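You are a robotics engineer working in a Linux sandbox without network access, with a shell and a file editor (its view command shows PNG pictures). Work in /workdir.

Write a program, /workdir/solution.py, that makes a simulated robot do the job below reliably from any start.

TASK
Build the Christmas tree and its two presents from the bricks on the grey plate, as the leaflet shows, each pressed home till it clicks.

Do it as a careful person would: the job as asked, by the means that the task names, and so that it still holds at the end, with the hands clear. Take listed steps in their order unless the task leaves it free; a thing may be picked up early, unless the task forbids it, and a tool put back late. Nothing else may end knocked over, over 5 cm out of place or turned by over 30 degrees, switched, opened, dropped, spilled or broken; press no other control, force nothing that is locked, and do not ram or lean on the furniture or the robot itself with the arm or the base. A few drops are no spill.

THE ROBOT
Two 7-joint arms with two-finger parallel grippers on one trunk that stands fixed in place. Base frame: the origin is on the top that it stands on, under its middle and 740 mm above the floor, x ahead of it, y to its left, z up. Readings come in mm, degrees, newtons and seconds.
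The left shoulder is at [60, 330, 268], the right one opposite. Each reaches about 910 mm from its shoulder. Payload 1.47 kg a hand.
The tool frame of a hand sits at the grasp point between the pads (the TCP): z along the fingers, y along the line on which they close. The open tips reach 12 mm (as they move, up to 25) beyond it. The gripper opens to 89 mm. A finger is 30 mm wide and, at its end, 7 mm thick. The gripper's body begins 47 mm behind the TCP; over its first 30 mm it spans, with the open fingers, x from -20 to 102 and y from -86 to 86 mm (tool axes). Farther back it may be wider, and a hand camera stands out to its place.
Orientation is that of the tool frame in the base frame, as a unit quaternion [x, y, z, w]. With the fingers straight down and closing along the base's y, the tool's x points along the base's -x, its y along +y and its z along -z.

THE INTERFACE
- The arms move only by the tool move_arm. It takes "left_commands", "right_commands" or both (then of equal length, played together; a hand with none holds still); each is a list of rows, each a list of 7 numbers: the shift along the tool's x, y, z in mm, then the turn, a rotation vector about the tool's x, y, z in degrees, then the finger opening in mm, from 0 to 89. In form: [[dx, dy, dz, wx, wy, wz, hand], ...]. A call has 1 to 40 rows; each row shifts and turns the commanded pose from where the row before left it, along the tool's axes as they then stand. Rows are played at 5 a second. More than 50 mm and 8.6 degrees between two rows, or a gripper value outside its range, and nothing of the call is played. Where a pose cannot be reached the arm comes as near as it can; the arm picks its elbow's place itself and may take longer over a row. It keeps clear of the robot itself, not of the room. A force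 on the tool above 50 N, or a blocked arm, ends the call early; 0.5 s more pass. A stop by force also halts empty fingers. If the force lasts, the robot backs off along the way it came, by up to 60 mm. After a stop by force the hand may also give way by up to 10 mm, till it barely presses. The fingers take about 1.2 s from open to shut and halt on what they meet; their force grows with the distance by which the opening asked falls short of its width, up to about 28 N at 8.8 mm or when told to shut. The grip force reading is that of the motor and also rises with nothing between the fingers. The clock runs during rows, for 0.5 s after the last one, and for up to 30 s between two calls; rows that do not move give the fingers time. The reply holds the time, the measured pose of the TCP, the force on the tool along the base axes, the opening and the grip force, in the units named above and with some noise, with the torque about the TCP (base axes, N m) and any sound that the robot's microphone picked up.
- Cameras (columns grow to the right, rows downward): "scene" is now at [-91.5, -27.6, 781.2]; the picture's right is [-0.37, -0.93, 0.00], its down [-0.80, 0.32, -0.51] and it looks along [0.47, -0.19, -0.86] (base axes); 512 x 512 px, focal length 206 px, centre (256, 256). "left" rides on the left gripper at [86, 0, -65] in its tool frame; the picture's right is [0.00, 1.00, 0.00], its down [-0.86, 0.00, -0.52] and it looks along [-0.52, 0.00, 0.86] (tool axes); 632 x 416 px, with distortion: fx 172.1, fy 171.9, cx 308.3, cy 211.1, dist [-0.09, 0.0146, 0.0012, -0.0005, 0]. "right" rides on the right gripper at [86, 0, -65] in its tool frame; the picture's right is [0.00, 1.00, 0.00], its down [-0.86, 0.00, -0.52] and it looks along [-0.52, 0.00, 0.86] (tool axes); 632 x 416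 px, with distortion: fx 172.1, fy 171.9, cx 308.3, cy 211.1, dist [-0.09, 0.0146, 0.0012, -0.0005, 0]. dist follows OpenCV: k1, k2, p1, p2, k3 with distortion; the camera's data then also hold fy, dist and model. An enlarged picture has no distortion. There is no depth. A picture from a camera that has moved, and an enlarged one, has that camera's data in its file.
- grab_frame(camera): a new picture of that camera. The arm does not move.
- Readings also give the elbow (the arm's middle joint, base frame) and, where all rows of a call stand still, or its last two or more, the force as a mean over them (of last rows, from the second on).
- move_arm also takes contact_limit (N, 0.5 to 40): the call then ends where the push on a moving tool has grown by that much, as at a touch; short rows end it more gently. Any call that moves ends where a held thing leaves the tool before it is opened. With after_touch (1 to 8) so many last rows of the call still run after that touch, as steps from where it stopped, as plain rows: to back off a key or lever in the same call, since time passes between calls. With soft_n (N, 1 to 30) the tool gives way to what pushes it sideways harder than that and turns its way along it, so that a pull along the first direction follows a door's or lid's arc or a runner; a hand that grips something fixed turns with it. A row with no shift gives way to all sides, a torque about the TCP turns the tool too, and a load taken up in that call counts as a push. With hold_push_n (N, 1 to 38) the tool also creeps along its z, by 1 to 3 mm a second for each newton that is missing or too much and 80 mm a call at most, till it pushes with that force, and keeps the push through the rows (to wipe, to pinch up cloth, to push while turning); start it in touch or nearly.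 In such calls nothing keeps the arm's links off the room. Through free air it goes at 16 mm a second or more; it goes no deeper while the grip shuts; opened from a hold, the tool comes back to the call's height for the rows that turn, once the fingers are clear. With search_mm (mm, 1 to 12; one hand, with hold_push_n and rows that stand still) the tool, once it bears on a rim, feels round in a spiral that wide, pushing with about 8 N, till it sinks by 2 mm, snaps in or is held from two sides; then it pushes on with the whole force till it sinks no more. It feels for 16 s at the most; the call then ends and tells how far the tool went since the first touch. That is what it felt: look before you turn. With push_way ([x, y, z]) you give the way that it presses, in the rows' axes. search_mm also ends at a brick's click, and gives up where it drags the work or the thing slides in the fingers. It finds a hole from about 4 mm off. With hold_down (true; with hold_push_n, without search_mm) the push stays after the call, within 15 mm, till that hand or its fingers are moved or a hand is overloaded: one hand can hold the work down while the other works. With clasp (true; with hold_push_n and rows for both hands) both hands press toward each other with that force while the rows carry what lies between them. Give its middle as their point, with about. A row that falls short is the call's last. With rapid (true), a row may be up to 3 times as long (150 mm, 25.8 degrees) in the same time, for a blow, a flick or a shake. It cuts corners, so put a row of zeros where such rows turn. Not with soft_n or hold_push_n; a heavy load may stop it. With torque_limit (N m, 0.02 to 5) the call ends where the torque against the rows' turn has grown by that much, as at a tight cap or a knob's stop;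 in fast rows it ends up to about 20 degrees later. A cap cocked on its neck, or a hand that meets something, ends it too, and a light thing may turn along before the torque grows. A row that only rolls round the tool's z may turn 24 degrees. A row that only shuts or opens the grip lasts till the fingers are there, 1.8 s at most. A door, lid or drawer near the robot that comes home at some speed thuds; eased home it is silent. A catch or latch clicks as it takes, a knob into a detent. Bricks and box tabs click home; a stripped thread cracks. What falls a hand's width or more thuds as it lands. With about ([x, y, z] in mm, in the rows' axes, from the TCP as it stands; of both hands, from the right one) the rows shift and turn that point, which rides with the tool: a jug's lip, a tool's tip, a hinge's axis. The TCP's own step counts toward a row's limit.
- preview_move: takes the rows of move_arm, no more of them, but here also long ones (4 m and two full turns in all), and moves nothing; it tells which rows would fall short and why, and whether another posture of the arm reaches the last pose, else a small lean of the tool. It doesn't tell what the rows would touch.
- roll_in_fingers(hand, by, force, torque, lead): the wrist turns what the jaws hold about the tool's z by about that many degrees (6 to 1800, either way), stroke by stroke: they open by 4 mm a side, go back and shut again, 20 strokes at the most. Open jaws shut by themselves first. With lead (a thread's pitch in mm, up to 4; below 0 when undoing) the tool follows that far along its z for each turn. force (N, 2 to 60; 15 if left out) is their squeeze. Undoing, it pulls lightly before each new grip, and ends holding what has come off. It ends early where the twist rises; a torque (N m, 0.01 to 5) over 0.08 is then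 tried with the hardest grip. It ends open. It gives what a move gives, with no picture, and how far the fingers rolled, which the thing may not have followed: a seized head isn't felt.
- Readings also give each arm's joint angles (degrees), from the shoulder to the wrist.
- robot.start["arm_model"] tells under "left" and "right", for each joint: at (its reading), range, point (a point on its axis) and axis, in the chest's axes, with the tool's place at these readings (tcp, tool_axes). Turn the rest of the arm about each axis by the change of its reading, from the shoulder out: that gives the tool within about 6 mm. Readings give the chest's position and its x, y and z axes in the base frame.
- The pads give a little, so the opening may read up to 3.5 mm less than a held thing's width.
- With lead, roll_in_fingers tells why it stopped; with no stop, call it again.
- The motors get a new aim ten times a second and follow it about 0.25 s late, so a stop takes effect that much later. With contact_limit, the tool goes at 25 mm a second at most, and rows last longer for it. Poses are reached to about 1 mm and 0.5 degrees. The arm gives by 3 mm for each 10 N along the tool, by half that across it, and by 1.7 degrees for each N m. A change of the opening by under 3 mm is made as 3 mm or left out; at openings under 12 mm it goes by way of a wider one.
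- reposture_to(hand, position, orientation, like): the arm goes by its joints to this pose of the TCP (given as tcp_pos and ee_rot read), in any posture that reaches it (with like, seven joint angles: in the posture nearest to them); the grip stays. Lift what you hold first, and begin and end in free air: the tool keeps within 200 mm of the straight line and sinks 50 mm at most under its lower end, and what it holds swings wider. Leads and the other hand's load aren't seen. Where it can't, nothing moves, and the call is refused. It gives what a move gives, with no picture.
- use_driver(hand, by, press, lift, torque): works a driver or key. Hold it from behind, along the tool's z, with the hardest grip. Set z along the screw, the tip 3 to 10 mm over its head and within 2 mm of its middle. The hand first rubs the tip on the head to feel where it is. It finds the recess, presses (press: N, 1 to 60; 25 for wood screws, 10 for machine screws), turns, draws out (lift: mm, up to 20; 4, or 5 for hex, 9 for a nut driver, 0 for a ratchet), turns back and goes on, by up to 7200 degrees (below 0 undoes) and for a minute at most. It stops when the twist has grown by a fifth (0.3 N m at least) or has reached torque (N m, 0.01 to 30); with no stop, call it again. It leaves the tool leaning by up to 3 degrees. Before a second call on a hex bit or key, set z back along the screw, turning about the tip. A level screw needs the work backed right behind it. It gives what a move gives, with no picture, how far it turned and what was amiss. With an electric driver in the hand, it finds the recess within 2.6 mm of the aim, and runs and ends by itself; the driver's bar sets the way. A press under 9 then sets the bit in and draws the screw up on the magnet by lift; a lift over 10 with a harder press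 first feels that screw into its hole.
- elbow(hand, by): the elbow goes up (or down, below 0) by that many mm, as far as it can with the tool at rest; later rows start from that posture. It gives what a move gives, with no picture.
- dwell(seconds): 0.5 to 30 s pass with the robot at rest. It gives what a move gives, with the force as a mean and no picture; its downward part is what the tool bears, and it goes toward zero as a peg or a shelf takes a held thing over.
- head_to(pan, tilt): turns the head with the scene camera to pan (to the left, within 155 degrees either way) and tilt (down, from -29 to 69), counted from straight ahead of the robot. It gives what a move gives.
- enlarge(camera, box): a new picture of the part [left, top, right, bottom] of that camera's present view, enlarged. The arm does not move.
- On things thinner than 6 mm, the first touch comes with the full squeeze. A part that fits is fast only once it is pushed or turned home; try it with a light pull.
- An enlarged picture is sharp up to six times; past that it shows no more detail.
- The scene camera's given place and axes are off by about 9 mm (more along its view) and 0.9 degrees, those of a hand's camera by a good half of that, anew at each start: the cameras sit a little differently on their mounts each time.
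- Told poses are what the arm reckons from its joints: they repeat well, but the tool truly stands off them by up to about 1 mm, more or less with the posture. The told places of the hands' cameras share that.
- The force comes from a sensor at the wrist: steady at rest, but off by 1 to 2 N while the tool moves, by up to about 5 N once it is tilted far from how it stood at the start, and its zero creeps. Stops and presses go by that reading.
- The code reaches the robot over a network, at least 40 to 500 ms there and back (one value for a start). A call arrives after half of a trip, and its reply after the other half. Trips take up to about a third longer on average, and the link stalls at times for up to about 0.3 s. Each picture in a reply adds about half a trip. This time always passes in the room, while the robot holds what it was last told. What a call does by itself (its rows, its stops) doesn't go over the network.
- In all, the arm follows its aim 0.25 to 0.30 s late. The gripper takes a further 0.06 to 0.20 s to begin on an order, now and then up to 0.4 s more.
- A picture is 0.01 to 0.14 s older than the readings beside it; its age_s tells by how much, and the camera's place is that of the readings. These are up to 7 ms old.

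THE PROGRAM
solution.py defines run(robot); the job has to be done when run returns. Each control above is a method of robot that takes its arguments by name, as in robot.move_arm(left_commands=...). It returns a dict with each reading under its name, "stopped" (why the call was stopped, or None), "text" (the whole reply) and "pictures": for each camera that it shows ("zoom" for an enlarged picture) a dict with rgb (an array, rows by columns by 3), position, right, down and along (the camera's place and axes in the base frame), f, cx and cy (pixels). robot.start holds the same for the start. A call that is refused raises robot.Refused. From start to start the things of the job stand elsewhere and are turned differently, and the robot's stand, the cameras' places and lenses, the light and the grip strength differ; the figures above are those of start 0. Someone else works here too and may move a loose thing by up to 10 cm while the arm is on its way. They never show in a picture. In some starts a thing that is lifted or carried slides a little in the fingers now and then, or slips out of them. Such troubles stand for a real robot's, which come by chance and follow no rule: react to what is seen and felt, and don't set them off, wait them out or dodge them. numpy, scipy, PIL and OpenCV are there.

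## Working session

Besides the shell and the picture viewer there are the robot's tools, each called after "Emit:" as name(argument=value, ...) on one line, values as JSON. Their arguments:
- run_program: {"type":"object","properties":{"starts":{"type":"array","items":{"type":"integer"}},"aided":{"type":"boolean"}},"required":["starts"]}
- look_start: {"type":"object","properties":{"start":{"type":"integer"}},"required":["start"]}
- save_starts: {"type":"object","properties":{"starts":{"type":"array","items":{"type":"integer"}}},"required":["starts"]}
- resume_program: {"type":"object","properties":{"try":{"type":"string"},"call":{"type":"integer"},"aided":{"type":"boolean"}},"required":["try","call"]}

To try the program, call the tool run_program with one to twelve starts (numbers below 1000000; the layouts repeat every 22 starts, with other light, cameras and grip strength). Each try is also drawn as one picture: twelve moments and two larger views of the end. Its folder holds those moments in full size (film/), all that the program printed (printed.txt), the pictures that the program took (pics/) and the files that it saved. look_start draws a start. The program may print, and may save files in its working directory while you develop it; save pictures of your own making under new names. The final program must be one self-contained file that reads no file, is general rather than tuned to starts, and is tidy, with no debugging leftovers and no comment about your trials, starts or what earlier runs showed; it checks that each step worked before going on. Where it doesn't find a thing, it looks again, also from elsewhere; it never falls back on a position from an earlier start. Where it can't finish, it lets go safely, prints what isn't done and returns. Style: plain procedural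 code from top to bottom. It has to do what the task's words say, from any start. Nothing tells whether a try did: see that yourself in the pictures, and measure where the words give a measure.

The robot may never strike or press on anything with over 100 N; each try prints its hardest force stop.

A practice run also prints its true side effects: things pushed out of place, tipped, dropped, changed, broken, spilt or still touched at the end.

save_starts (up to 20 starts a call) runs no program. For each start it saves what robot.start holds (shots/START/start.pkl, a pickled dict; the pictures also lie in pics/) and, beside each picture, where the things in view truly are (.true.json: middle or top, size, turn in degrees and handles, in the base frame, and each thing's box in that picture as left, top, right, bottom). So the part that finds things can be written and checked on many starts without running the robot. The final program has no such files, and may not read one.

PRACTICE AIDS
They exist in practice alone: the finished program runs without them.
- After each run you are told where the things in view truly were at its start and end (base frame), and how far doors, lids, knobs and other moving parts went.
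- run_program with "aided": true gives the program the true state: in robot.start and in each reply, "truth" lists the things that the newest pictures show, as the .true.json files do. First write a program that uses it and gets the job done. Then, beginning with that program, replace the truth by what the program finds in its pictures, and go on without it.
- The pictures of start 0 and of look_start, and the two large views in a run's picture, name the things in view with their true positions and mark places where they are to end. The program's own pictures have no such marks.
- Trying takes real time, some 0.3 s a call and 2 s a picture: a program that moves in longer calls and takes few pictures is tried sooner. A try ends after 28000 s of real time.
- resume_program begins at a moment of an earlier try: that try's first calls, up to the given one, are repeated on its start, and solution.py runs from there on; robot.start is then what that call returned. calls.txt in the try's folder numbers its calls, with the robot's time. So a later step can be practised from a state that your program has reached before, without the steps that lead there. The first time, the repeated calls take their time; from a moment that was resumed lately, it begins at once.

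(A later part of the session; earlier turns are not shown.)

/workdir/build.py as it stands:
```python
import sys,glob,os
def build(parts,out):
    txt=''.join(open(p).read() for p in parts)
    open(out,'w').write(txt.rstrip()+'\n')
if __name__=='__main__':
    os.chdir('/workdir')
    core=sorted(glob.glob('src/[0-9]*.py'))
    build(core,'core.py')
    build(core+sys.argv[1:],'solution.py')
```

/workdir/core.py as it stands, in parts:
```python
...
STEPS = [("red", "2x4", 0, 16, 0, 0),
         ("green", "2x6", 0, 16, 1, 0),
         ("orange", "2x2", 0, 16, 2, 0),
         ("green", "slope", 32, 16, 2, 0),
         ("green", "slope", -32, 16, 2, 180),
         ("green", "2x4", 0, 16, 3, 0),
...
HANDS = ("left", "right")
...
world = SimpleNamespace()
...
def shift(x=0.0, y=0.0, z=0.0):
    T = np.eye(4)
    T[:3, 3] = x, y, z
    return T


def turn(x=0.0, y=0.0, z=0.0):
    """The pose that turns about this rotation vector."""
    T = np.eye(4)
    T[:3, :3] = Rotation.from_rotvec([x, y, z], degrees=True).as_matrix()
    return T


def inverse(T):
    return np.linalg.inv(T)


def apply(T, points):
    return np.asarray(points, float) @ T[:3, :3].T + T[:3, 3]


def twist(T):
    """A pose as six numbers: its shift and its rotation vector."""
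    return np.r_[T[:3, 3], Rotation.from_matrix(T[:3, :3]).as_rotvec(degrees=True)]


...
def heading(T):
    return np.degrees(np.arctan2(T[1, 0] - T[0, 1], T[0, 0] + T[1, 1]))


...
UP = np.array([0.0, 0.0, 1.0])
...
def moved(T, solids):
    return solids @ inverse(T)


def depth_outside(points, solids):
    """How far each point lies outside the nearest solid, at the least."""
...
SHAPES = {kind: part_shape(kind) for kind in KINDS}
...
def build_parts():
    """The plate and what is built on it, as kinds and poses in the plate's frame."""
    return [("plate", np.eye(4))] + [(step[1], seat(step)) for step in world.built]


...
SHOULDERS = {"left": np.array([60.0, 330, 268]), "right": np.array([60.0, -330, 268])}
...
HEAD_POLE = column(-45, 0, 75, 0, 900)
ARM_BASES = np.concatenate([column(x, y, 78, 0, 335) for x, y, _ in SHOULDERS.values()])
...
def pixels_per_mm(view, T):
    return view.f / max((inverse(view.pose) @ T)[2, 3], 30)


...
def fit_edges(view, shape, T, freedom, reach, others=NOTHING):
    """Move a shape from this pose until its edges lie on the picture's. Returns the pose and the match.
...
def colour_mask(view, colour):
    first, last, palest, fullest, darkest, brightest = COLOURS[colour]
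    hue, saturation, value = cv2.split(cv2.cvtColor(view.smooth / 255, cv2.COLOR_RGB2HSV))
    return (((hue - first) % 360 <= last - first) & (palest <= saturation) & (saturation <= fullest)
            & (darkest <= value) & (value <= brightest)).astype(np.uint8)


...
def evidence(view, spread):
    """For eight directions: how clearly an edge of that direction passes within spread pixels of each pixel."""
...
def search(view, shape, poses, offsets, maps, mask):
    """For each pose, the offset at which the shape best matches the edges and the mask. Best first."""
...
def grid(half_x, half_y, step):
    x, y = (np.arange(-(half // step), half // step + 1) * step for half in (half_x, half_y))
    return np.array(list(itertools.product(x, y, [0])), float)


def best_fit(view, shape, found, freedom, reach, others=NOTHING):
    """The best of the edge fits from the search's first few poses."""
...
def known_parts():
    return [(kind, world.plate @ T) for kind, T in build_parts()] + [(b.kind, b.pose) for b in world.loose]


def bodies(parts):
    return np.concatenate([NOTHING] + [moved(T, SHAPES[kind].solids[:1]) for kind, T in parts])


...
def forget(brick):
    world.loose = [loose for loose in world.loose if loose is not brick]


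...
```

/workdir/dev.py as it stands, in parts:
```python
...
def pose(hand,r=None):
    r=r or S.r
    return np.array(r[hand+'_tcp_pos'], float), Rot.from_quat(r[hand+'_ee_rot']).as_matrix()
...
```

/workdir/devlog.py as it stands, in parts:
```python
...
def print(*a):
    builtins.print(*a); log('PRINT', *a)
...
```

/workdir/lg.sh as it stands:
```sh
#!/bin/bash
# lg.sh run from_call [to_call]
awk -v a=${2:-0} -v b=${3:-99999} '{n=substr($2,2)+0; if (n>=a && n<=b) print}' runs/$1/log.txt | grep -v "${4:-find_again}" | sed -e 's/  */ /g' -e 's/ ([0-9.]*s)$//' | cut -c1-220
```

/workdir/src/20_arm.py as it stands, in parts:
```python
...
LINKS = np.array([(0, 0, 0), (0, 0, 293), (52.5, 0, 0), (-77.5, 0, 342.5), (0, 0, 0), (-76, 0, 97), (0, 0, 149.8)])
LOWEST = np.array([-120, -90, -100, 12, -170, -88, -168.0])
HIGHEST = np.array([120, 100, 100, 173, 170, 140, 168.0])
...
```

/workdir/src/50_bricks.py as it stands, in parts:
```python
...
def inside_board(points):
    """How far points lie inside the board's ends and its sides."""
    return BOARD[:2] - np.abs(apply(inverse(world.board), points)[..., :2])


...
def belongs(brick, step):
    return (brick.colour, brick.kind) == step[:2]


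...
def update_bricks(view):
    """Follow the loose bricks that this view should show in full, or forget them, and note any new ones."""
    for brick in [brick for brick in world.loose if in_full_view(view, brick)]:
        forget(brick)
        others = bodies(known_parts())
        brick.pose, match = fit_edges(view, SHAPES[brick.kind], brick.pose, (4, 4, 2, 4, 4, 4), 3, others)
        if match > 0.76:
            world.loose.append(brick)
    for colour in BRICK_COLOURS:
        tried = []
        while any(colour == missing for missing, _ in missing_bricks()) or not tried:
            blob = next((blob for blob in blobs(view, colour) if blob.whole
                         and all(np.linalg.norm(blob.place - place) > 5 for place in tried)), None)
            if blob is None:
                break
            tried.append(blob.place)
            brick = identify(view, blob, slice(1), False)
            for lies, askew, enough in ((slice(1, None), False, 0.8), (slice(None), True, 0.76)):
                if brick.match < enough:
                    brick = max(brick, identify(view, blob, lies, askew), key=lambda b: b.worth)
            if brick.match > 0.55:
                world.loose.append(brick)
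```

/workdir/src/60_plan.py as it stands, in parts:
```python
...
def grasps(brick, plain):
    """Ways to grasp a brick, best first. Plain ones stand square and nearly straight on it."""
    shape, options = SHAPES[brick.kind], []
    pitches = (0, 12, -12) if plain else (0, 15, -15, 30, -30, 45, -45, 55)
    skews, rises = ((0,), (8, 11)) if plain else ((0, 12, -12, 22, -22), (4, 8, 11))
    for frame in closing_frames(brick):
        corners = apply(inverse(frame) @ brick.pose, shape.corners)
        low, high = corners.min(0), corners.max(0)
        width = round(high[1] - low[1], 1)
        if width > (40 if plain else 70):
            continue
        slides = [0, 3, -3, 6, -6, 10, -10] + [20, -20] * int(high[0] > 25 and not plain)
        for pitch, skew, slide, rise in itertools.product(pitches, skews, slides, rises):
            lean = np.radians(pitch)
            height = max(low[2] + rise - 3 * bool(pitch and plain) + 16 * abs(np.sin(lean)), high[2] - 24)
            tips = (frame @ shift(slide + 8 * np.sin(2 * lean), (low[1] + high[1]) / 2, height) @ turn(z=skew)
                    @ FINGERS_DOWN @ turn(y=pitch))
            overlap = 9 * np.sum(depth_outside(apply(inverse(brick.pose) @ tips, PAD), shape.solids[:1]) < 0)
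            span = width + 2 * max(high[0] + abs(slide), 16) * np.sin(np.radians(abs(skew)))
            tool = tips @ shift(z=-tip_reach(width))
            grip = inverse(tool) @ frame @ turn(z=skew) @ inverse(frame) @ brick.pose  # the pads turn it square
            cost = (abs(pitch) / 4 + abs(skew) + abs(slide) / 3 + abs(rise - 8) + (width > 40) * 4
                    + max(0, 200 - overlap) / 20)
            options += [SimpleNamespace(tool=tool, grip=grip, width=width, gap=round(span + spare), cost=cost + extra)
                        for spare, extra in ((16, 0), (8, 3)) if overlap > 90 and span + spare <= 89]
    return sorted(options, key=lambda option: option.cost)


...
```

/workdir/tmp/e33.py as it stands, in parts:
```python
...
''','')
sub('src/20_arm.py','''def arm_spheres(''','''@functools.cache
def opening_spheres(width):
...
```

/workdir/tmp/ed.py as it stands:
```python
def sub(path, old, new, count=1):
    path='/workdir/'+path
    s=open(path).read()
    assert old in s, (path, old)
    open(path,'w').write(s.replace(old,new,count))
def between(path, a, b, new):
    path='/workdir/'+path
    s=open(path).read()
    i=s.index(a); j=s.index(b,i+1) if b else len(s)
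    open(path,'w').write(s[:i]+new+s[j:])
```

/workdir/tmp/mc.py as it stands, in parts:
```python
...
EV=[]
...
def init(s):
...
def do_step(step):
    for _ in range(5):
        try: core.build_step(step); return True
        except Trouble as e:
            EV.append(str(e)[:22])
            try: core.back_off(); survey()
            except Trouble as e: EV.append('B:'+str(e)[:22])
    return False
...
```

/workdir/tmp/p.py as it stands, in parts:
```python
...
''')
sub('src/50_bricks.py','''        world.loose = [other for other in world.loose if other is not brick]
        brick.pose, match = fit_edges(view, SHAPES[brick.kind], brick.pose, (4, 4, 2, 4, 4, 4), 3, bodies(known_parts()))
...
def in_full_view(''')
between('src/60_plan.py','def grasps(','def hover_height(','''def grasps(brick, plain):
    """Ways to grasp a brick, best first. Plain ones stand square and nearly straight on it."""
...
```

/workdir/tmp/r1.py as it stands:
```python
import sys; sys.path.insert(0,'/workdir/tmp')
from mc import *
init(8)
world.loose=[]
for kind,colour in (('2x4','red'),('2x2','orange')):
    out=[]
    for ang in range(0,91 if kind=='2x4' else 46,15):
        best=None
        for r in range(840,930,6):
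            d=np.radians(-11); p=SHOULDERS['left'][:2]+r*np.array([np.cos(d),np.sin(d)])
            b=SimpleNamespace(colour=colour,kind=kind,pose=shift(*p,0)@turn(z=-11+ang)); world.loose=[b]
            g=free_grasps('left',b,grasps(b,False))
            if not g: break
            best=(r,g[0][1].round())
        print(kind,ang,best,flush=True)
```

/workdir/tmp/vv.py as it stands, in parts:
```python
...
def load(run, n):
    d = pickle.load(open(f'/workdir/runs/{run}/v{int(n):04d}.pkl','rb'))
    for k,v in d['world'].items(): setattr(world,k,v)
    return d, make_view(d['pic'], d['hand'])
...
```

```bash
cd /workdir && cp src/60_plan.py tmp/60_plan.bak && cat > tmp/p4.py <<'E'
import sys; sys.path.insert(0,'/workdir/tmp')
from ed import *
sub('src/60_plan.py','((0, 12, -12, 22, -22), (4, 8, 11))','((0, 12, -12, 22, -22, 32, -32), (4, 8, 11))')
sub('src/60_plan.py','slides = [0, 3, -3, 6, -6, 10, -10] + [20, -20] * int(high[0] > 25 and not plain)','slides = [0, 3, -3, 6, -6, 10, -10] + [high[0] - 12, 12 - high[0], high[0], -high[0]] * (not plain)')
E
python3 tmp/p4.py; python3 build.py; time OMP_NUM_THREADS=1 python3 tmp/r1.py
```

```text
2x4 0 (906, array([ 11.,  65.,   0.,  72.,   0., -12.,  -0.]))
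2x4 15 (906, array([ 17.,  65., -10.,  71.,  -8., -11.,  18.]))
2x4 30 (906, array([ 23.,  67., -23.,  68., -31.,  -8.,  54.]))
2x4 45 (894, array([ 20.,  64., -10.,  61., -72.,  18.,  95.]))
2x4 60 (882, array([  3.,  65.,  15.,  62.,  70.,   9., -92.]))
2x4 75 (888, array([  6.,  66.,   9.,  71.,   7., -11., -16.]))
2x4 90 (894, array([ 11.,  66.,   0.,  71.,   0., -12.,  -0.]))
2x2 0 (894, array([ 11.,  65.,  -0.,  71.,   0., -11.,  -0.]))
2x2 15 (894, array([ 20.,  66., -18.,  62., -66.,   4.,  89.]))
2x2 30 (894, array([ 22.,  67., -22.,  68., -29.,  -8.,  51.]))
2x2 45 (894, array([ 21.,  66., -21.,  63., -61.,   0.,  84.]))
real	9m15.453s
user	9m6.097s
sys	0m7.461s
```

```bash
cd /workdir && cp tmp/60_plan.bak src/60_plan.py && python3 build.py devlog.py && ./lg.sh 035_start105 190 225 'find_again|search_build|identify [^g]' | cut -c1-190; echo; ./lg.sh 035_start114 80 112 'find_again|search_build|identify [^g]' | cut -c1-190; echo; ./lg.sh 035_start120 232 275 'find_again|search_build|identify [^g]' | cut -c1-190
```

```text
 324.2 #190 press (8, 17, 24, 28) click True grip force 20.8
 324.2 #191 search_build [ 479.9 -204.7 10.1 -0.4 0.4] 0.86
 324.2 #191 sight off [-0.39 0.01 -0.03 0.05 0.04 0.04] m [0.86, 0.86] grip [-0.55 0.08 28.04 -0.23 -1.29 -0.01] plate [ 479.9 -204.7 10.1 -0.4 0.4]
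 324.2 #191 press_held True
 328.4 #194 search_build [ 478.8 -204.8 9.8 -0.4 0.3] 0.85
 328.4 #194 locate_build [ 478.8 -204.8 9.8 -0.4 0.3] 0.85
 328.4 #194 height_over_seat 0.059066937637974964 [0.84, 0.84]
 328.4 #194 build_step DONE ('green', '2x4')
 328.4 #194 plan_pick lim 1 right green slope [ 610.7 -131.5 10.1 -178. 0.4] grip [ 0. 0. 32.65 -0. 0. -180. ] gap 47 cost 0.0 q [20. 30. 0. 97. 0. 53. 18.]
 335.0 #198 plan_pick lim 1 right green slope [ 611.3 -131.3 9.6 -178. 0.5] grip [ 0. 0. 32.65 0. -0. 180. ] gap 47 cost 0.0 q [20. 30. 0. 97. 0. 53. 18.]
 341.8 #201 build_step TROUBLE the fingers did not close on the brick
 341.8 #201 PRINT Trouble with the green slope brick: the fingers did not close on the brick.
 350.2 #206 find_again board [ 479.5 -204.3 0. -0.2 0. ] 1.0
 350.2 #207 find_again leaflet [578.1 120.2 0. -7. 0. ] 1.0
 350.2 #208 search_build [ 480.6 -204. 11.2 -0.5 0.2] 0.83
 350.2 #210 identify red [ 444. -298. 20.] 1203 None False -> 2x2 [ 444.4 -298.6 12.6 4.6 0.3] 0.87
 350.2 #211 identify yellow [ 134. -143. 20.] 1174 None False -> round [ 121.8 -136.1 -1.1 13.3 0.5] 0.84
 350.2 #211 identify green [ 124. -216. 20.] 1604 None False -> 2x2 [ 114.6 -213.9 -0.3 5.4 0.1] 0.92
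 350.2 #211 identify green [ 237. -122. 20.] 1468 None False -> slope [ 232.6 -122.3 10.2 176.8 0.3] 0.94
 350.2 #212 identify green [ 518. -122. 20.] 1118 None False -> slope [ 517.6 -123.9 10.3 -175.1 0.4] 0.91
 350.2 #214 identify blue [ 671. -373. 20.] 1274 None False -> 2x2 [ 676.1 -373.3 0.8 13.8 0.3] 0.93
 350.2 #214 survey 6 missing {}
 350.2 #214 plan_pick lim 1 right green slope [ 517.6 -123.9 10.3 -175.1 0.4] grip [ -4.24 -0. 37.13 18.82 -0. 179.01] gap 47 cost 12.1 q [ 22. 27. 0. 100. 4. 64. 15.]
 368.7 #218 plan_pick lim 1 right green slope [ 232.6 -122.3 10.2 176.8 0.3] grip [ 0. 0. 32.65 0. -0. 180. ] gap 47 cost 0.0 q [ 50. -29. 0. 167. 0. 42. 53.]
 372.1 #220 plan_pick lim 1 right green slope [ 231.9 -125.4 9.8 177. 0.3] grip [ 0. 0. 32.65 0. -0. 180. ] gap 47 cost 0.0 q [ 50. -29. -0. 167. -0. 43. 53.]
 379.7 #225 look_at_held [ 0.22 0.03 32.89 0.89 -0.11 -179.48] 0.87 gap 31.7

 152.6 #82 move_arm {'hold_push_n': 24} stopped: None heard: click {} [[0.3, -0.6, 22.7]]
 155.6 #83 press (8, 17, 24, 28) click True grip force 28.2
 155.6 #84 sight off [ 0.18 0.07 0.02 0.15 -0.23 0.01] m [0.82, 0.91] grip [ -1.15 0.26 32.54 -0.09 0.06 179.93] plate [ 481.4 -205.8 9.8 -0.3 0.1]
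 155.6 #84 press_held True
 157.9 #87 search_build [ 481.5 -205.8 9.8 -0.3 0.2] 0.89
 157.9 #87 locate_build [ 481.5 -205.8 9.8 -0.3 0.2] 0.89
 157.9 #87 height_over_seat -0.007607322406587597 [0.8, 0.8]
 157.9 #87 build_step DONE ('red', '2x4')
 157.9 #87 plan_pick lim 1 right green 2x6 [ 649.7 -270.2 11.3 0.9 0.1] grip [-0. -0. 32.65 0. 0. -0. ] gap 47 cost 0.0 q [ 6. 31. -0. 96. -0. 53. 5.]
 161.2 #90 plan_pick lim 1 right green 2x6 [ 649.6 -270.5 10.6 1. 0.3] grip [ 0. -0. 32.65 0. 0. -0. ] gap 47 cost 0.0 q [ 6. 31. -0. 96. -0. 53. 5.]
 164.3 #92 build_step TROUBLE the fingers met something beside the brick
 164.3 #92 PRINT Trouble with the green 2x6 brick: the fingers met something beside the brick.
 171.0 #97 find_again board [ 480. -204.6 0. 0.3 0. ] 0.95
 171.0 #98 find_again leaflet [457.3 110.9 0. 14.7 0. ] 0.99
 171.0 #99 search_build [ 481.7 -206.1 11. -0.3 0.1] 0.82
 171.0 #101 identify red [ 323. -278. 20.] 1041 None False -> 2x2 [ 322. -277.7 10.6 86.4 0.2] 0.82
 171.0 #101 identify green [ 252. -242. 20.] 1499 None False -> slope [ 252.8 -242. 10.2 -14.9 3.3] 0.88
 171.0 #102 identify orange [ 330. -109. 20.] 1510 None False -> 2x2 [ 329.5 -107.5 11.2 58.4 0.5] 0.94
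 171.0 #103 identify yellow [ 137. -184. 20.] 1264 None False -> round [ 126.3 -178.1 -1.5 6.2 0.4] 0.79
 171.0 #103 identify yellow [ 137. -184. 20.] 1264 1 False -> round [ 130.3 -180. 22.1 153.1 175.6] 0.47
 171.0 #104 identify green [ 650. -270. 20.] 3505 None False -> 2x6 [ 649.5 -270. 11. 0.9 0.1] 0.91
 171.0 #105 identify green [ 196. -298. 20.] 1602 None False -> 2x2 [ 197.5 -299.3 10.6 90.6 0.5] 0.92
 171.0 #105 identify green [ 256. -322. 20.] 1463 None False -> slope [ 258. -322.9 11.5 -8.5 0.2] 0.94
 171.0 #106 identify green [ 613. -130. 20.] 1567 None False -> slope [ 612.3 -131.3 11.1 -177.5 0.5] 0.90
 171.0 #106 identify green [ 613. -196. 20.] 1299 None False -> slope [ 614.9 -198. 11.7 -2.5 0.2] 0.89
 171.0 #107 identify green [ 647. -342. 20.] 2628 None False -> 2x4 [ 645.5 -342.2 10.9 49.3 0.2] 0.90
 171.0 #109 identify blue [ 763. -363. 20.] 1588 None False -> 2x2 [ 766.3 -360.6 6.1 36.5 15.3] 0.89
 171.0 #109 survey 11 missing {}
 171.0 #109 plan_pick lim 1 right green 2x6 [ 649.5 -270. 11. 0.9 0.1] grip [10. 0. 32.65 0. -0. 0. ] gap 47 cost 3.3 q [ 6. 29. -0. 99. -0. 52. 5.]
 191.6 #112 plan_pick lim 1 right green 2x6 [ 649.7 -270.5 10.7 1.1 0.2] grip [10. 0. 32.65 0. -0. -0. ] gap 47 cost 3.3 q [ 6. 29. -0. 99. -0. 52. 5.]

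 323.3 #233 move_arm {'hold_push_n': 14.5} stopped: None heard: click {} [[1.1, 1.0, 12.2]]
 326.5 #234 press (7, 14.5, 20.5) click True grip force 27.9
 326.5 #235 sight off [-0.53 -0.06 -0.17 -0.08 0.55 -0.01] m [0.8, 0.88] grip [-3.33 -0.32 33.55 -0. 0.88 0.3 ] plate [ 483.2 -206.8 9.9 -1.9 0.2]
 326.5 #235 press_held True
 329.3 #238 search_build [ 483. -206.6 9.9 -1.9 0.3] 0.87
 329.3 #238 locate_build [ 483. -206.6 10. -1.9 0.3] 0.87
 329.3 #238 height_over_seat 0.007215092953812785 [0.85, 0.83]
 329.3 #238 build_step DONE ('green', 'slope')
 329.3 #238 plan_pick lim 1 right green 2x2 [ 144.4 -126.2 7.7 33.6 20.3] grip [-14. 0. 35.04 -46.59 -0. 173.87] gap 47 cost 9.8 q [ 70. -20. -0. 158. -1. 59. -140.]
 336.7 #242 identify red [ 360. -273. 20.] 2718 None False -> 2x2 [ 355.4 -270.3 11.1 54.5 2.7] 0.69
 336.7 #242 identify red [ 360. -273. 20.] 2718 1 False -> 2x2 [ 349.2 -268.1 32.7 -137.9 176.2] 0.60
 336.7 #242 identify red [ 360. -273. 20.] 2718 None True -> 2x2 [ 336.7 -259.7 18.7 59.5 18.3] 0.66
 336.7 #242 identify orange [ 173. -390. 20.] 386 None False -> none
 336.7 #242 identify orange [ 173. -390. 20.] 386 1 False -> none
 336.7 #242 identify orange [ 173. -390. 20.] 386 None True -> none
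 336.7 #242 build_step TROUBLE it is not in sight
 336.7 #242 PRINT Trouble with the green 2x2 brick: it is not in sight.
 346.7 #245 find_again board [ 479.9 -205.2 0. -0.6 0. ] 0.98
 346.7 #246 find_again leaflet [506.1 112.9 0. 0.9 0. ] 0.99
 346.7 #247 search_build [ 483.8 -206.4 10.5 -1.9 0.4] 0.76
 346.7 #249 identify red [ 358. -267. 20.] 1217 None False -> 2x2 [ 356.1 -267.4 10.8 53.3 0.4] 0.87
 346.7 #250 identify yellow [ 125. -188. 20.] 1299 None False -> round [ 113.8 -183.6 -1.3 62.3 0.8] 0.86
 346.7 #250 identify green [ 143. -127. 20.] 1831 None False -> 2x2 [ 144.3 -126.2 7.7 33.7 20.1] 0.86
 346.7 #252 identify blue [ 780. -181. 20.] 1653 None False -> 2x2 [ 780.3 -181.1 9.3 17.6 0.3] 0.87
 346.7 #252 survey 4 missing {}
 346.7 #252 plan_pick lim 1 right green 2x2 [ 144.3 -126.2 7.7 33.7 20.1] grip [14. 0. 35.04 -0. 30. 0. ] gap 47 cost 9.8 q [ 70. -20. -0. 158. -0. 59. 40.]
 360.1 #255 plan_pick lim 1 right green 2x2 [ 143.7 -130.6 7.4 34. 20.4] grip [14. 0. 35.04 0. 30. 0. ] gap 47 cost 9.8 q [ 71. -20. -0. 158. -1. 60. 40.]
 369.7 #260 look_at_held [15.09 -0.14 35.05 0.23 30.51 0.32] 0.88 gap 31.6
 369.7 #260 plan_put_down [ 348.2 -181.9 10. 30. 0. ] [ 348.2 -181.9 10. 30. 0. ]
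 372.9 #262 look_at_held [15.2 -0.22 34.92 0.45 30.46 0.55] 0.88 gap 31.6
 380.7 #266 put_down [ 348.2 -181.9 10. 30. 0. ]
 380.7 #266 plan_pick lim 1 right green 2x2 [ 348.2 -181.9 10. 30. 0. ] grip [-0. 0. 32.65 0. 0. -0. ] gap 47 cost 0.0 q [ 27. -16. 0. 156. -0. 40. -3.]
 383.4 #269 plan_pick lim 1 right green 2x2 [ 348.1 -182. 10.3 30. 0.4] grip [-0. 0. 32.65 -0. 0. 0. ] gap 47 cost 0.0 q [ 27. -16. -0. 156. -0. 40. -2.]
 389.4 #274 look_at_held [-0.09 -0.21 33.07 -0.02 0.28 0.41] 0.9 gap 31.6
```

```bash
cd /workdir && python3 tmp/vv.py -o 035_start120 241 242 035_start114 90; ./lg.sh 035_start114 0 500 'find_again|search_build|identify|plan_p' | grep -B3 -A8 "click False" | cut -c1-170 | head -60; ./lg.sh 035_start119 0 500 'find_again|search_build|identify|plan_p' | grep -B3 -A8 "click False" | cut -c1-170
```

```text
 199.0 #120 sight off [-0.22 -0.4 20.68 -0.24 0.2 0.18] m [0.89, 0.89] grip [ 9.89 0.22 33.33 0.08 -0.1 -0.12] plate [ 481.2 -205.5 9.5 -0.3 0.4]
 201.0 #122 sight off [-1.05 -0.59 6.7 0.26 0.02 0.13] m [0.88, 0.88] grip [ 9.89 0.25 33.32 0.08 -0.1 -0.1 ] plate [ 481.7 -205.4 10.1 -0.3 0.2]
 204.2 #124 touch_down True [-0.26 -0.19 3.19 0.15 0.02 0.01]
 214.0 #129 press (8, 17, 24, 28) click False grip force 28.0
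 214.0 #130 sight off [-0.06 0.08 0.35 0.2 -0.66 -0.06] m [0.88, 0.87] grip [ 9.83 0.21 33.13 0. -0.32 -0.08] plate [ 481.3 -205.2 10. -0.2 0.2]
 214.0 #130 press_held False
 216.5 #133 search_build [ 481.4 -205. 10. -0.2 0.1] 0.87
 216.5 #133 locate_build [ 481.4 -205. 10. -0.2 0.1] 0.87
 216.5 #133 height_over_seat 0.6648407816636721 [0.8, 0.8]
 223.8 #137 touch_down True None
 223.8 #138 move_arm {'hold_push_n': 11} stopped: None heard: click {} [[-0.1, 0.6, 10.7]]
 226.9 #139 press (11, 23, 32, 38) click True grip force 0.0
--
 350.1 #251 sight off [ 0.32 -0.37 6.28 -0.23 -0.15 0.19] m [0.87, 0.83] grip [-1.66 0.29 34.05 -0.33 11.62 0.61] plate [ 481.7 -205.1 10.1 -0.3 0.2]
 351.1 #253 sight off [ 0.14 -0.48 7.6 -0.28 -0.28 0.22] m [0.86, 0.82] grip [-1.7 0.34 34.09 -0.41 11.67 0.61] plate [ 481.5 -205.4 10.1 -0.3 0.1]
 354.2 #255 touch_down True [ 0.68 -0.18 4.17 0.06 0.18 0.18]
 361.7 #259 press (7, 14.5, 20.5) click False grip force 28.1
 361.7 #260 sight off [ 1.4 -0.09 3.92 0.45 2. 0.43] m [0.9, 0.84] grip [-1.56 0.34 33.87 -0.45 11.71 0.27] plate [ 481.5 -205.3 9.9 -0.3 0.2]
 362.8 #262 sight off [ 1.15 -0.1 7.03 0.43 1.99 0.57] m [0.89, 0.84] grip [-1.6 0.35 33.9 -0.51 11.7 0.13] plate [ 481.3 -205.2 9.9 -0.3 0.2]
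 363.8 #264 sight off [-0.48 -0.03 7.4 0.22 -0.05 0.14] m [0.88, 0.85] grip [-1.61 0.35 33.92 -0.56 11.68 0.07] plate [ 482.1 -205.2 9.9 -0.4 0.2]
 366.9 #266 touch_down True [-0.19 -0.04 2.89 0.22 -0.05 0.14]
 371.3 #269 move_arm {'hold_push_n': 20.5} stopped: None heard: click {} [[-1.5, -0.1, 22.2]]
 374.5 #270 press (7, 14.5, 20.5) click True grip force 27.8
 374.5 #271 sight off [ 0.38 -0. 0.59 -0.06 0.5 -0.12] m [0.9, 0.81] grip [-0.71 0.41 33.06 -0.56 12.11 -0.2 ] plate [ 482.1 -205.3 9.5 0.2 0.3]
 374.5 #271 press_held True
--
 578.3 #425 identify blue [ 433. -234. 20.] 1185 None False -> 2x2 [ 435.1 -239.2 21.9 2.3 1.1] 0.85
 578.3 #426 survey 1 missing {}
 589.8 #430 touch_down True None
 600.2 #435 press (11, 23, 32, 38) click False grip force 0.1
 602.6 #437 press_from_above False
 602.6 #438 search_build [ 482.6 -205. 10.4 0.1 0. ] 0.83
 602.6 #438 locate_build [ 482.6 -205. 10.4 0.1 0. ] 0.83
 602.6 #438 height_over_seat 3.795714334738227 [0.45, 0.86]
 610.9 #443 touch_down True None
 610.9 #444 move_arm {'hold_push_n': 11} stopped: None heard: click {} [[-1.4, -0.5, 12.0]]
 614.0 #445 press (11, 23, 32, 38) click True grip force 0.0
 616.4 #447 press_from_above True
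 69.4 #43 sight off [-2.04 0.35 20.96 0.81 0.05 -0.22] m [0.8, 0.91] grip [-2.57 -0.43 38.19 0.96 14.77 0.52] plate [ 418.1 -310.8 9.8 119.6 0.3]
 71.4 #45 sight off [ 0.38 0.26 7.19 0.31 0.1 -0.13] m [0.82, 0.92] grip [-2.41 -0.48 38.08 1.04 14.81 0.45] plate [ 418.4 -310.4 9.8 119.7 0.2]
 74.2 #47 touch_down True [ -0.07 0.19 3.51 -0.34 0.39 179.82]
 84.0 #52 press (8, 17, 24, 28) click False grip force 27.6
 84.0 #53 sight off [-0.23 -0.02 0.52 0. 1.1 0.25] m [0.8, 0.9] grip [-2.69 -0.45 38.17 0.91 14.79 0.48] plate [ 418. -310.5 9.8 119.6 0.2]
 84.0 #53 press_held False
 86.4 #56 search_build [ 417.9 -310.3 9.2 119.6 0.2] 0.92
 86.4 #56 locate_build [ 417.9 -310.3 9.2 119.6 0.2] 0.92
 86.4 #56 height_over_seat 1.3157590028509953 [0.86, 0.86]
 94.1 #60 touch_down True None
 96.3 #62 move_arm {'hold_push_n': 23} stopped: None heard: click {} [[-0.8, -0.2, 23.1]]
 99.5 #63 press (11, 23, 32, 38) click True grip force 0.1
```

View /workdir/tmp/a.png

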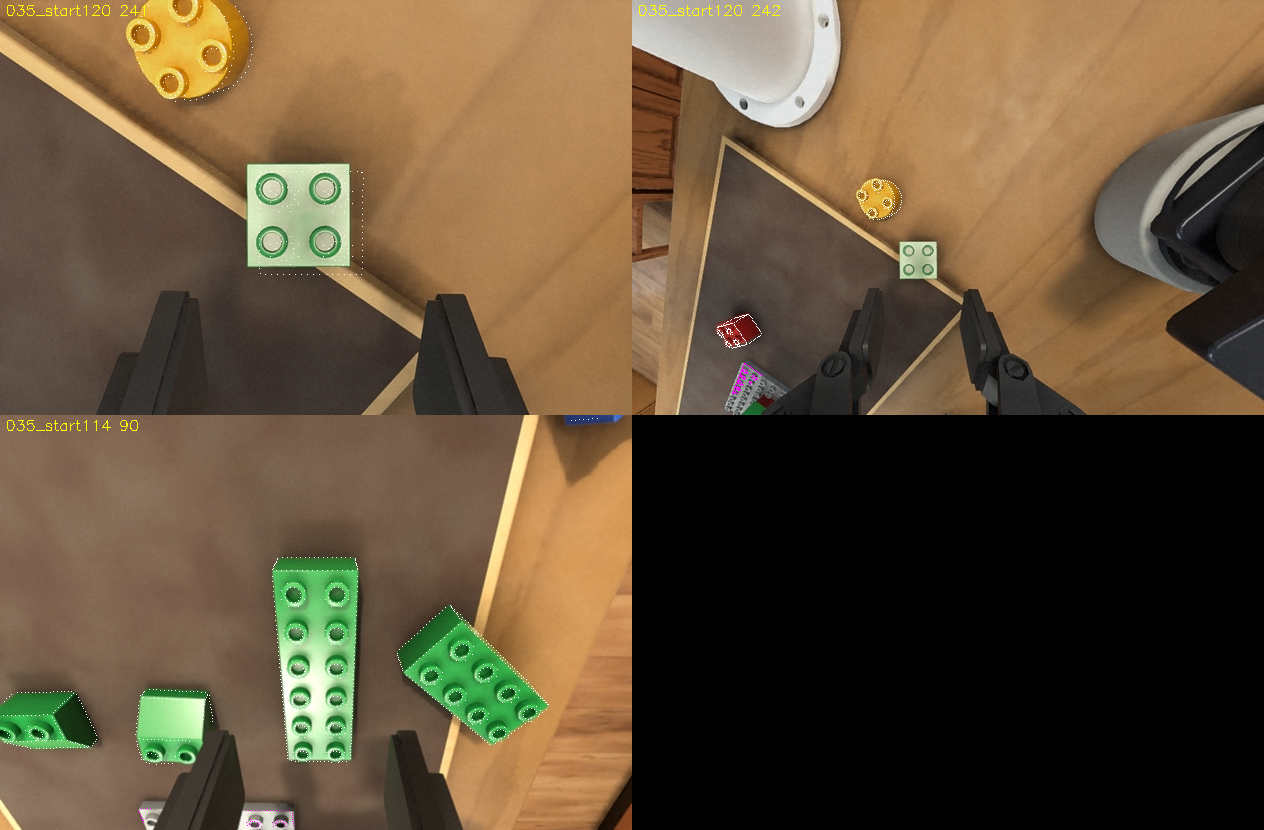

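```bash
cd /workdir && cat > tmp/h2.py <<'E'
import sys; sys.path.insert(0,'/workdir/tmp')
from vv import *
np.set_printoptions(precision=2, suppress=True, linewidth=220)
d,view=load('035_start120',241)
b=[b for b in world.loose if b.colour=='green'][0]
forget(b)
for reach in (3,5,6,8):
    T,m=fit_edges(view, SHAPES[b.kind], b.pose, (4, 4, 2, 4, 4, 4), reach, bodies(known_parts()))
    print(reach,twist(inverse(b.pose)@T),m)
T,m=best_fit(view,SHAPES[b.kind],search(view,SHAPES[b.kind],[b.pose],grid(8,8,1.6),evidence(view,1.6*pixels_per_mm(view,b.pose)),colour_mask(view,b.colour)),(4, 4, 2, 4, 4, 4),2.5,bodies(known_parts()))
print(twist(inverse(b.pose)@T),m)
E
OMP_NUM_THREADS=1 python3 tmp/h2.py
```

```text
3 [-2.13 -0.74 -1.44  2.19 -0.99  0.62] 0.40039462426446754
5 [-1.59 -4.1  -1.31 -0.74 -2.66  0.64] 0.8035864270266592
6 [-1.67 -4.07 -1.28 -0.65 -2.41  0.65] 0.806377424193119
8 [-1.59 -4.09 -1.31 -0.72 -2.67  0.63] 0.8037035245909732
[-1.88 -4.22 -1.21 -1.11 -1.74  0.65] 0.8075584751574034
```

```bash
cd /workdir && cat > tmp/p5.py <<'E'
import sys; sys.path.insert(0,'/workdir/tmp')
from ed import *
sub('src/50_bricks.py','''        brick.pose, match = fit_edges(view, SHAPES[brick.kind], brick.pose, (4, 4, 2, 4, 4, 4), 3, others)
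''','''        fits = [fit_edges(view, SHAPES[brick.kind], brick.pose, (4, 4, 2, 4, 4, 4), reach, others) for reach in (3, 7)]
        brick.pose, match = max(fits, key=lambda fit: fit[1])
''')
E
python3 tmp/p5.py; python3 build.py devlog.py
cat > tmp/mv.py <<'E'
import sys; sys.path.insert(0,'/workdir/tmp')
from mc import *
def nudge(brick,rng):
    rest=[b for b in world.loose if b is not brick]
    blocks=np.concatenate([moved(T,SHAPES[k].block) for k,T in [(k,world.plate@T) for k,T in build_parts()]+[(b.kind,b.pose) for b in rest]]+[ARM_BASES,HEAD_POLE,moved(world.leaflet,SHAPES['leaflet'].solids)])
    for _ in range(200):
        a=rng.uniform(0,2*np.pi); p=brick.pose[:3,3]+rng.uniform(50,100)*np.array([np.cos(a),np.sin(a),0])
        ins=inside_board(p).min()
        if -20<ins<0: continue
        T=shift(*p[:2],10*(ins>0))@turn(z=heading(brick.pose)+rng.uniform(-10,10))
        c=apply(T,SHAPES[brick.kind].corners); c=((c[:,None]+c)/2).reshape(-1,3); c[:,2]=np.maximum(c[:,2],1)
        if depth_outside(c,blocks).min()>3: brick.pose=T; return
if __name__=='__main__':
  for seed in range(int(sys.argv[1]),int(sys.argv[2])):
    rng=np.random.default_rng(seed); s=rng.integers(22); k=rng.integers(12); init(s)
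    for step in STEPS[:k]:
        b=next(b for b in world.loose if belongs(b,step)); forget(b); world.built.append(step)
    step=STEPS[k]; b=[b for b in world.loose if belongs(b,step)]
    world.loose=[o for o in world.loose if not any(o is x for x in b[1:])]; b=b[0]
    core.missing_bricks=lambda: []
    nudge(b,rng); p0=b.pose[:3,3].copy(); EV.clear(); t=time.time()
    r=min(np.linalg.norm(p0[:2]-SHOULDERS[h][:2]) for h in HANDS)
    lf=depth_outside(p0[None]+5*UP,moved(world.leaflet,SHAPES['leaflet'].solids))[0]
    if 190<r<780 and lf>90 and p0[0]>140: print(seed,'easy',flush=True); continue
    ok=do_step(step)
    print(seed,'L',s,'step',k,step[1],p0.round(),'r',round(r),'leaflet',round(lf),f'{time.time()-t:.0f}s','ok' if ok else 'FAILED',','.join(EV)[:100],flush=True)
E
(OMP_NUM_THREADS=1 timeout 2400 python3 tmp/mv.py 0 300 > tmp/mv1.txt 2>&1 &) ; (OMP_NUM_THREADS=1 timeout 2400 python3 tmp/mv.py 300 600 > tmp/mv2.txt 2>&1 &); sleep 560; cat tmp/mv1.txt tmp/mv2.txt | awk '{print $2=="easy"?"easy":($0~/FAILED/?"FAILED":"ok")}' | sort | uniq -c; grep -h FAILED tmp/mv?.txt
```

```text
      7 FAILED
    448 easy
    104 ok
126 L 6 step 0 2x4 [952. 223.   0.] r 898 leaflet 199 81s FAILED no hand can take it,no hand can take it,no hand can take it,no hand can take it,no hand can take it
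234 L 9 step 9 round [ 125. -266.    0.] r 92 leaflet 204 31s FAILED no hand can take it,no hand can take it,no hand can take it,no hand can take it,no hand can take it
413 L 6 step 0 2x4 [990. 289.   0.] r 931 leaflet 256 80s FAILED no hand can take it,no hand can take it,no hand can take it,no hand can take it,no hand can take it
420 L 13 step 9 round [989. 254.   0.] r 932 leaflet 292 77s FAILED no hand can take it,no hand can take it,no hand can take it,no hand can take it,no hand can take it
460 L 4 step 0 2x4 [  25. -233.    0.] r 103 leaflet 294 36s FAILED no hand can take it,no hand can take it,no hand can take it,no hand can take it,no hand can take it
523 L 6 step 0 2x4 [969. 238.   0.] r 914 leaflet 212 76s FAILED no hand can take it,no hand can take it,no hand can take it,no hand can take it,no hand can take it
525 L 15 step 8 2x2 [946. 264.   0.] r 889 leaflet 231 15s FAILED l0>1,TOUCH-84,short,there is no clear way ,B:there is no clear way ,it is not in sight,B:there is no
```

```bash
cd /workdir && pkill -f tmp/mv.py; cat > tmp/p6.py <<'E'
import sys; sys.path.insert(0,'/workdir/tmp')
from ed import *
sub('src/20_arm.py','LOWEST = np.array([-120, -90, -100, 12, -170, -88, -168.0])','LOWEST = np.array([-120, -90, -100, 26, -170, -88, -168.0])  # the elbow stays short of being straight')
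E
python3 tmp/p6.py; python3 build.py devlog.py; (OMP_NUM_THREADS=1 python3 tmp/mv.py 525 526 &  OMP_NUM_THREADS=1 python3 tmp/mc.py plain 2 6 8 13 15; wait); grep -h " r 8[6-9]" tmp/mv?.txt | cut -c1-120
```

```text
525 L 15 step 8 2x2 [946. 264.   0.] r 889 leaflet 231 9s ok l0>1,l0>1
2 26s l | l | l | l | l | l | l | l | l,l | l,l | l | l,l
6 20s l,l | l | l | l | l | l | l | l | l | l | l | l,l
8 27s l,l | l | l | l | l | l,l | l | l | l | l | l | l,l
13 28s l | l | l | l | l | l | l | l | l,l | l,l | l | l,l
15 21s l,l | l | l | l | l | l | l | l | l,l | l | l | l
15 L 20 step 8 2x2 [903.  58.   0.] r 886 leaflet 216 10s ok l0>1,l0>1
113 L 6 step 0 2x4 [935. 288.   0.] r 876 leaflet 256 9s ok l0>1,l0>1
126 L 6 step 0 2x4 [952. 223.   0.] r 898 leaflet 199 81s FAILED no hand can take it,no hand can take it,no hand can tak
166 L 20 step 8 2x2 [917. 195.   0.] r 868 leaflet 242 11s ok l0>1,l0>1
293 L 2 step 8 2x2 [917. 211.   0.] r 865 leaflet 237 11s ok l0>1,l0>1
365 L 2 step 9 round [890.  20.   0.] r 886 leaflet 71 9s ok l0>1,short,l0>1
488 L 20 step 0 2x4 [923. 334.   0.] r 863 leaflet 262 10s ok l0>1,l0>1
525 L 15 step 8 2x2 [946. 264.   0.] r 889 leaflet 231 15s FAILED l0>1,TOUCH-84,short,there is no clear way ,B:there is 
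547 L 6 step 0 2x4 [946. 204.   0.] r 895 leaflet 183 9s ok l0>1,l0>1
559 L 2 step 9 round [884.   9.   0.] r 885 leaflet 70 10s ok l0>1,TOUCH-48,short,l0>1
```

```bash
cd /workdir && (OMP_NUM_THREADS=1 python3 tmp/mv.py 559 560 &  OMP_NUM_THREADS=1 python3 tmp/mv.py 365 366; wait)
```

```text
365 L 2 step 9 round [890.  20.   0.] r 886 leaflet 71 10s ok l0>1,l0>1
559 L 2 step 9 round [884.   9.   0.] r 885 leaflet 70 10s ok l0>1,l0>1
```

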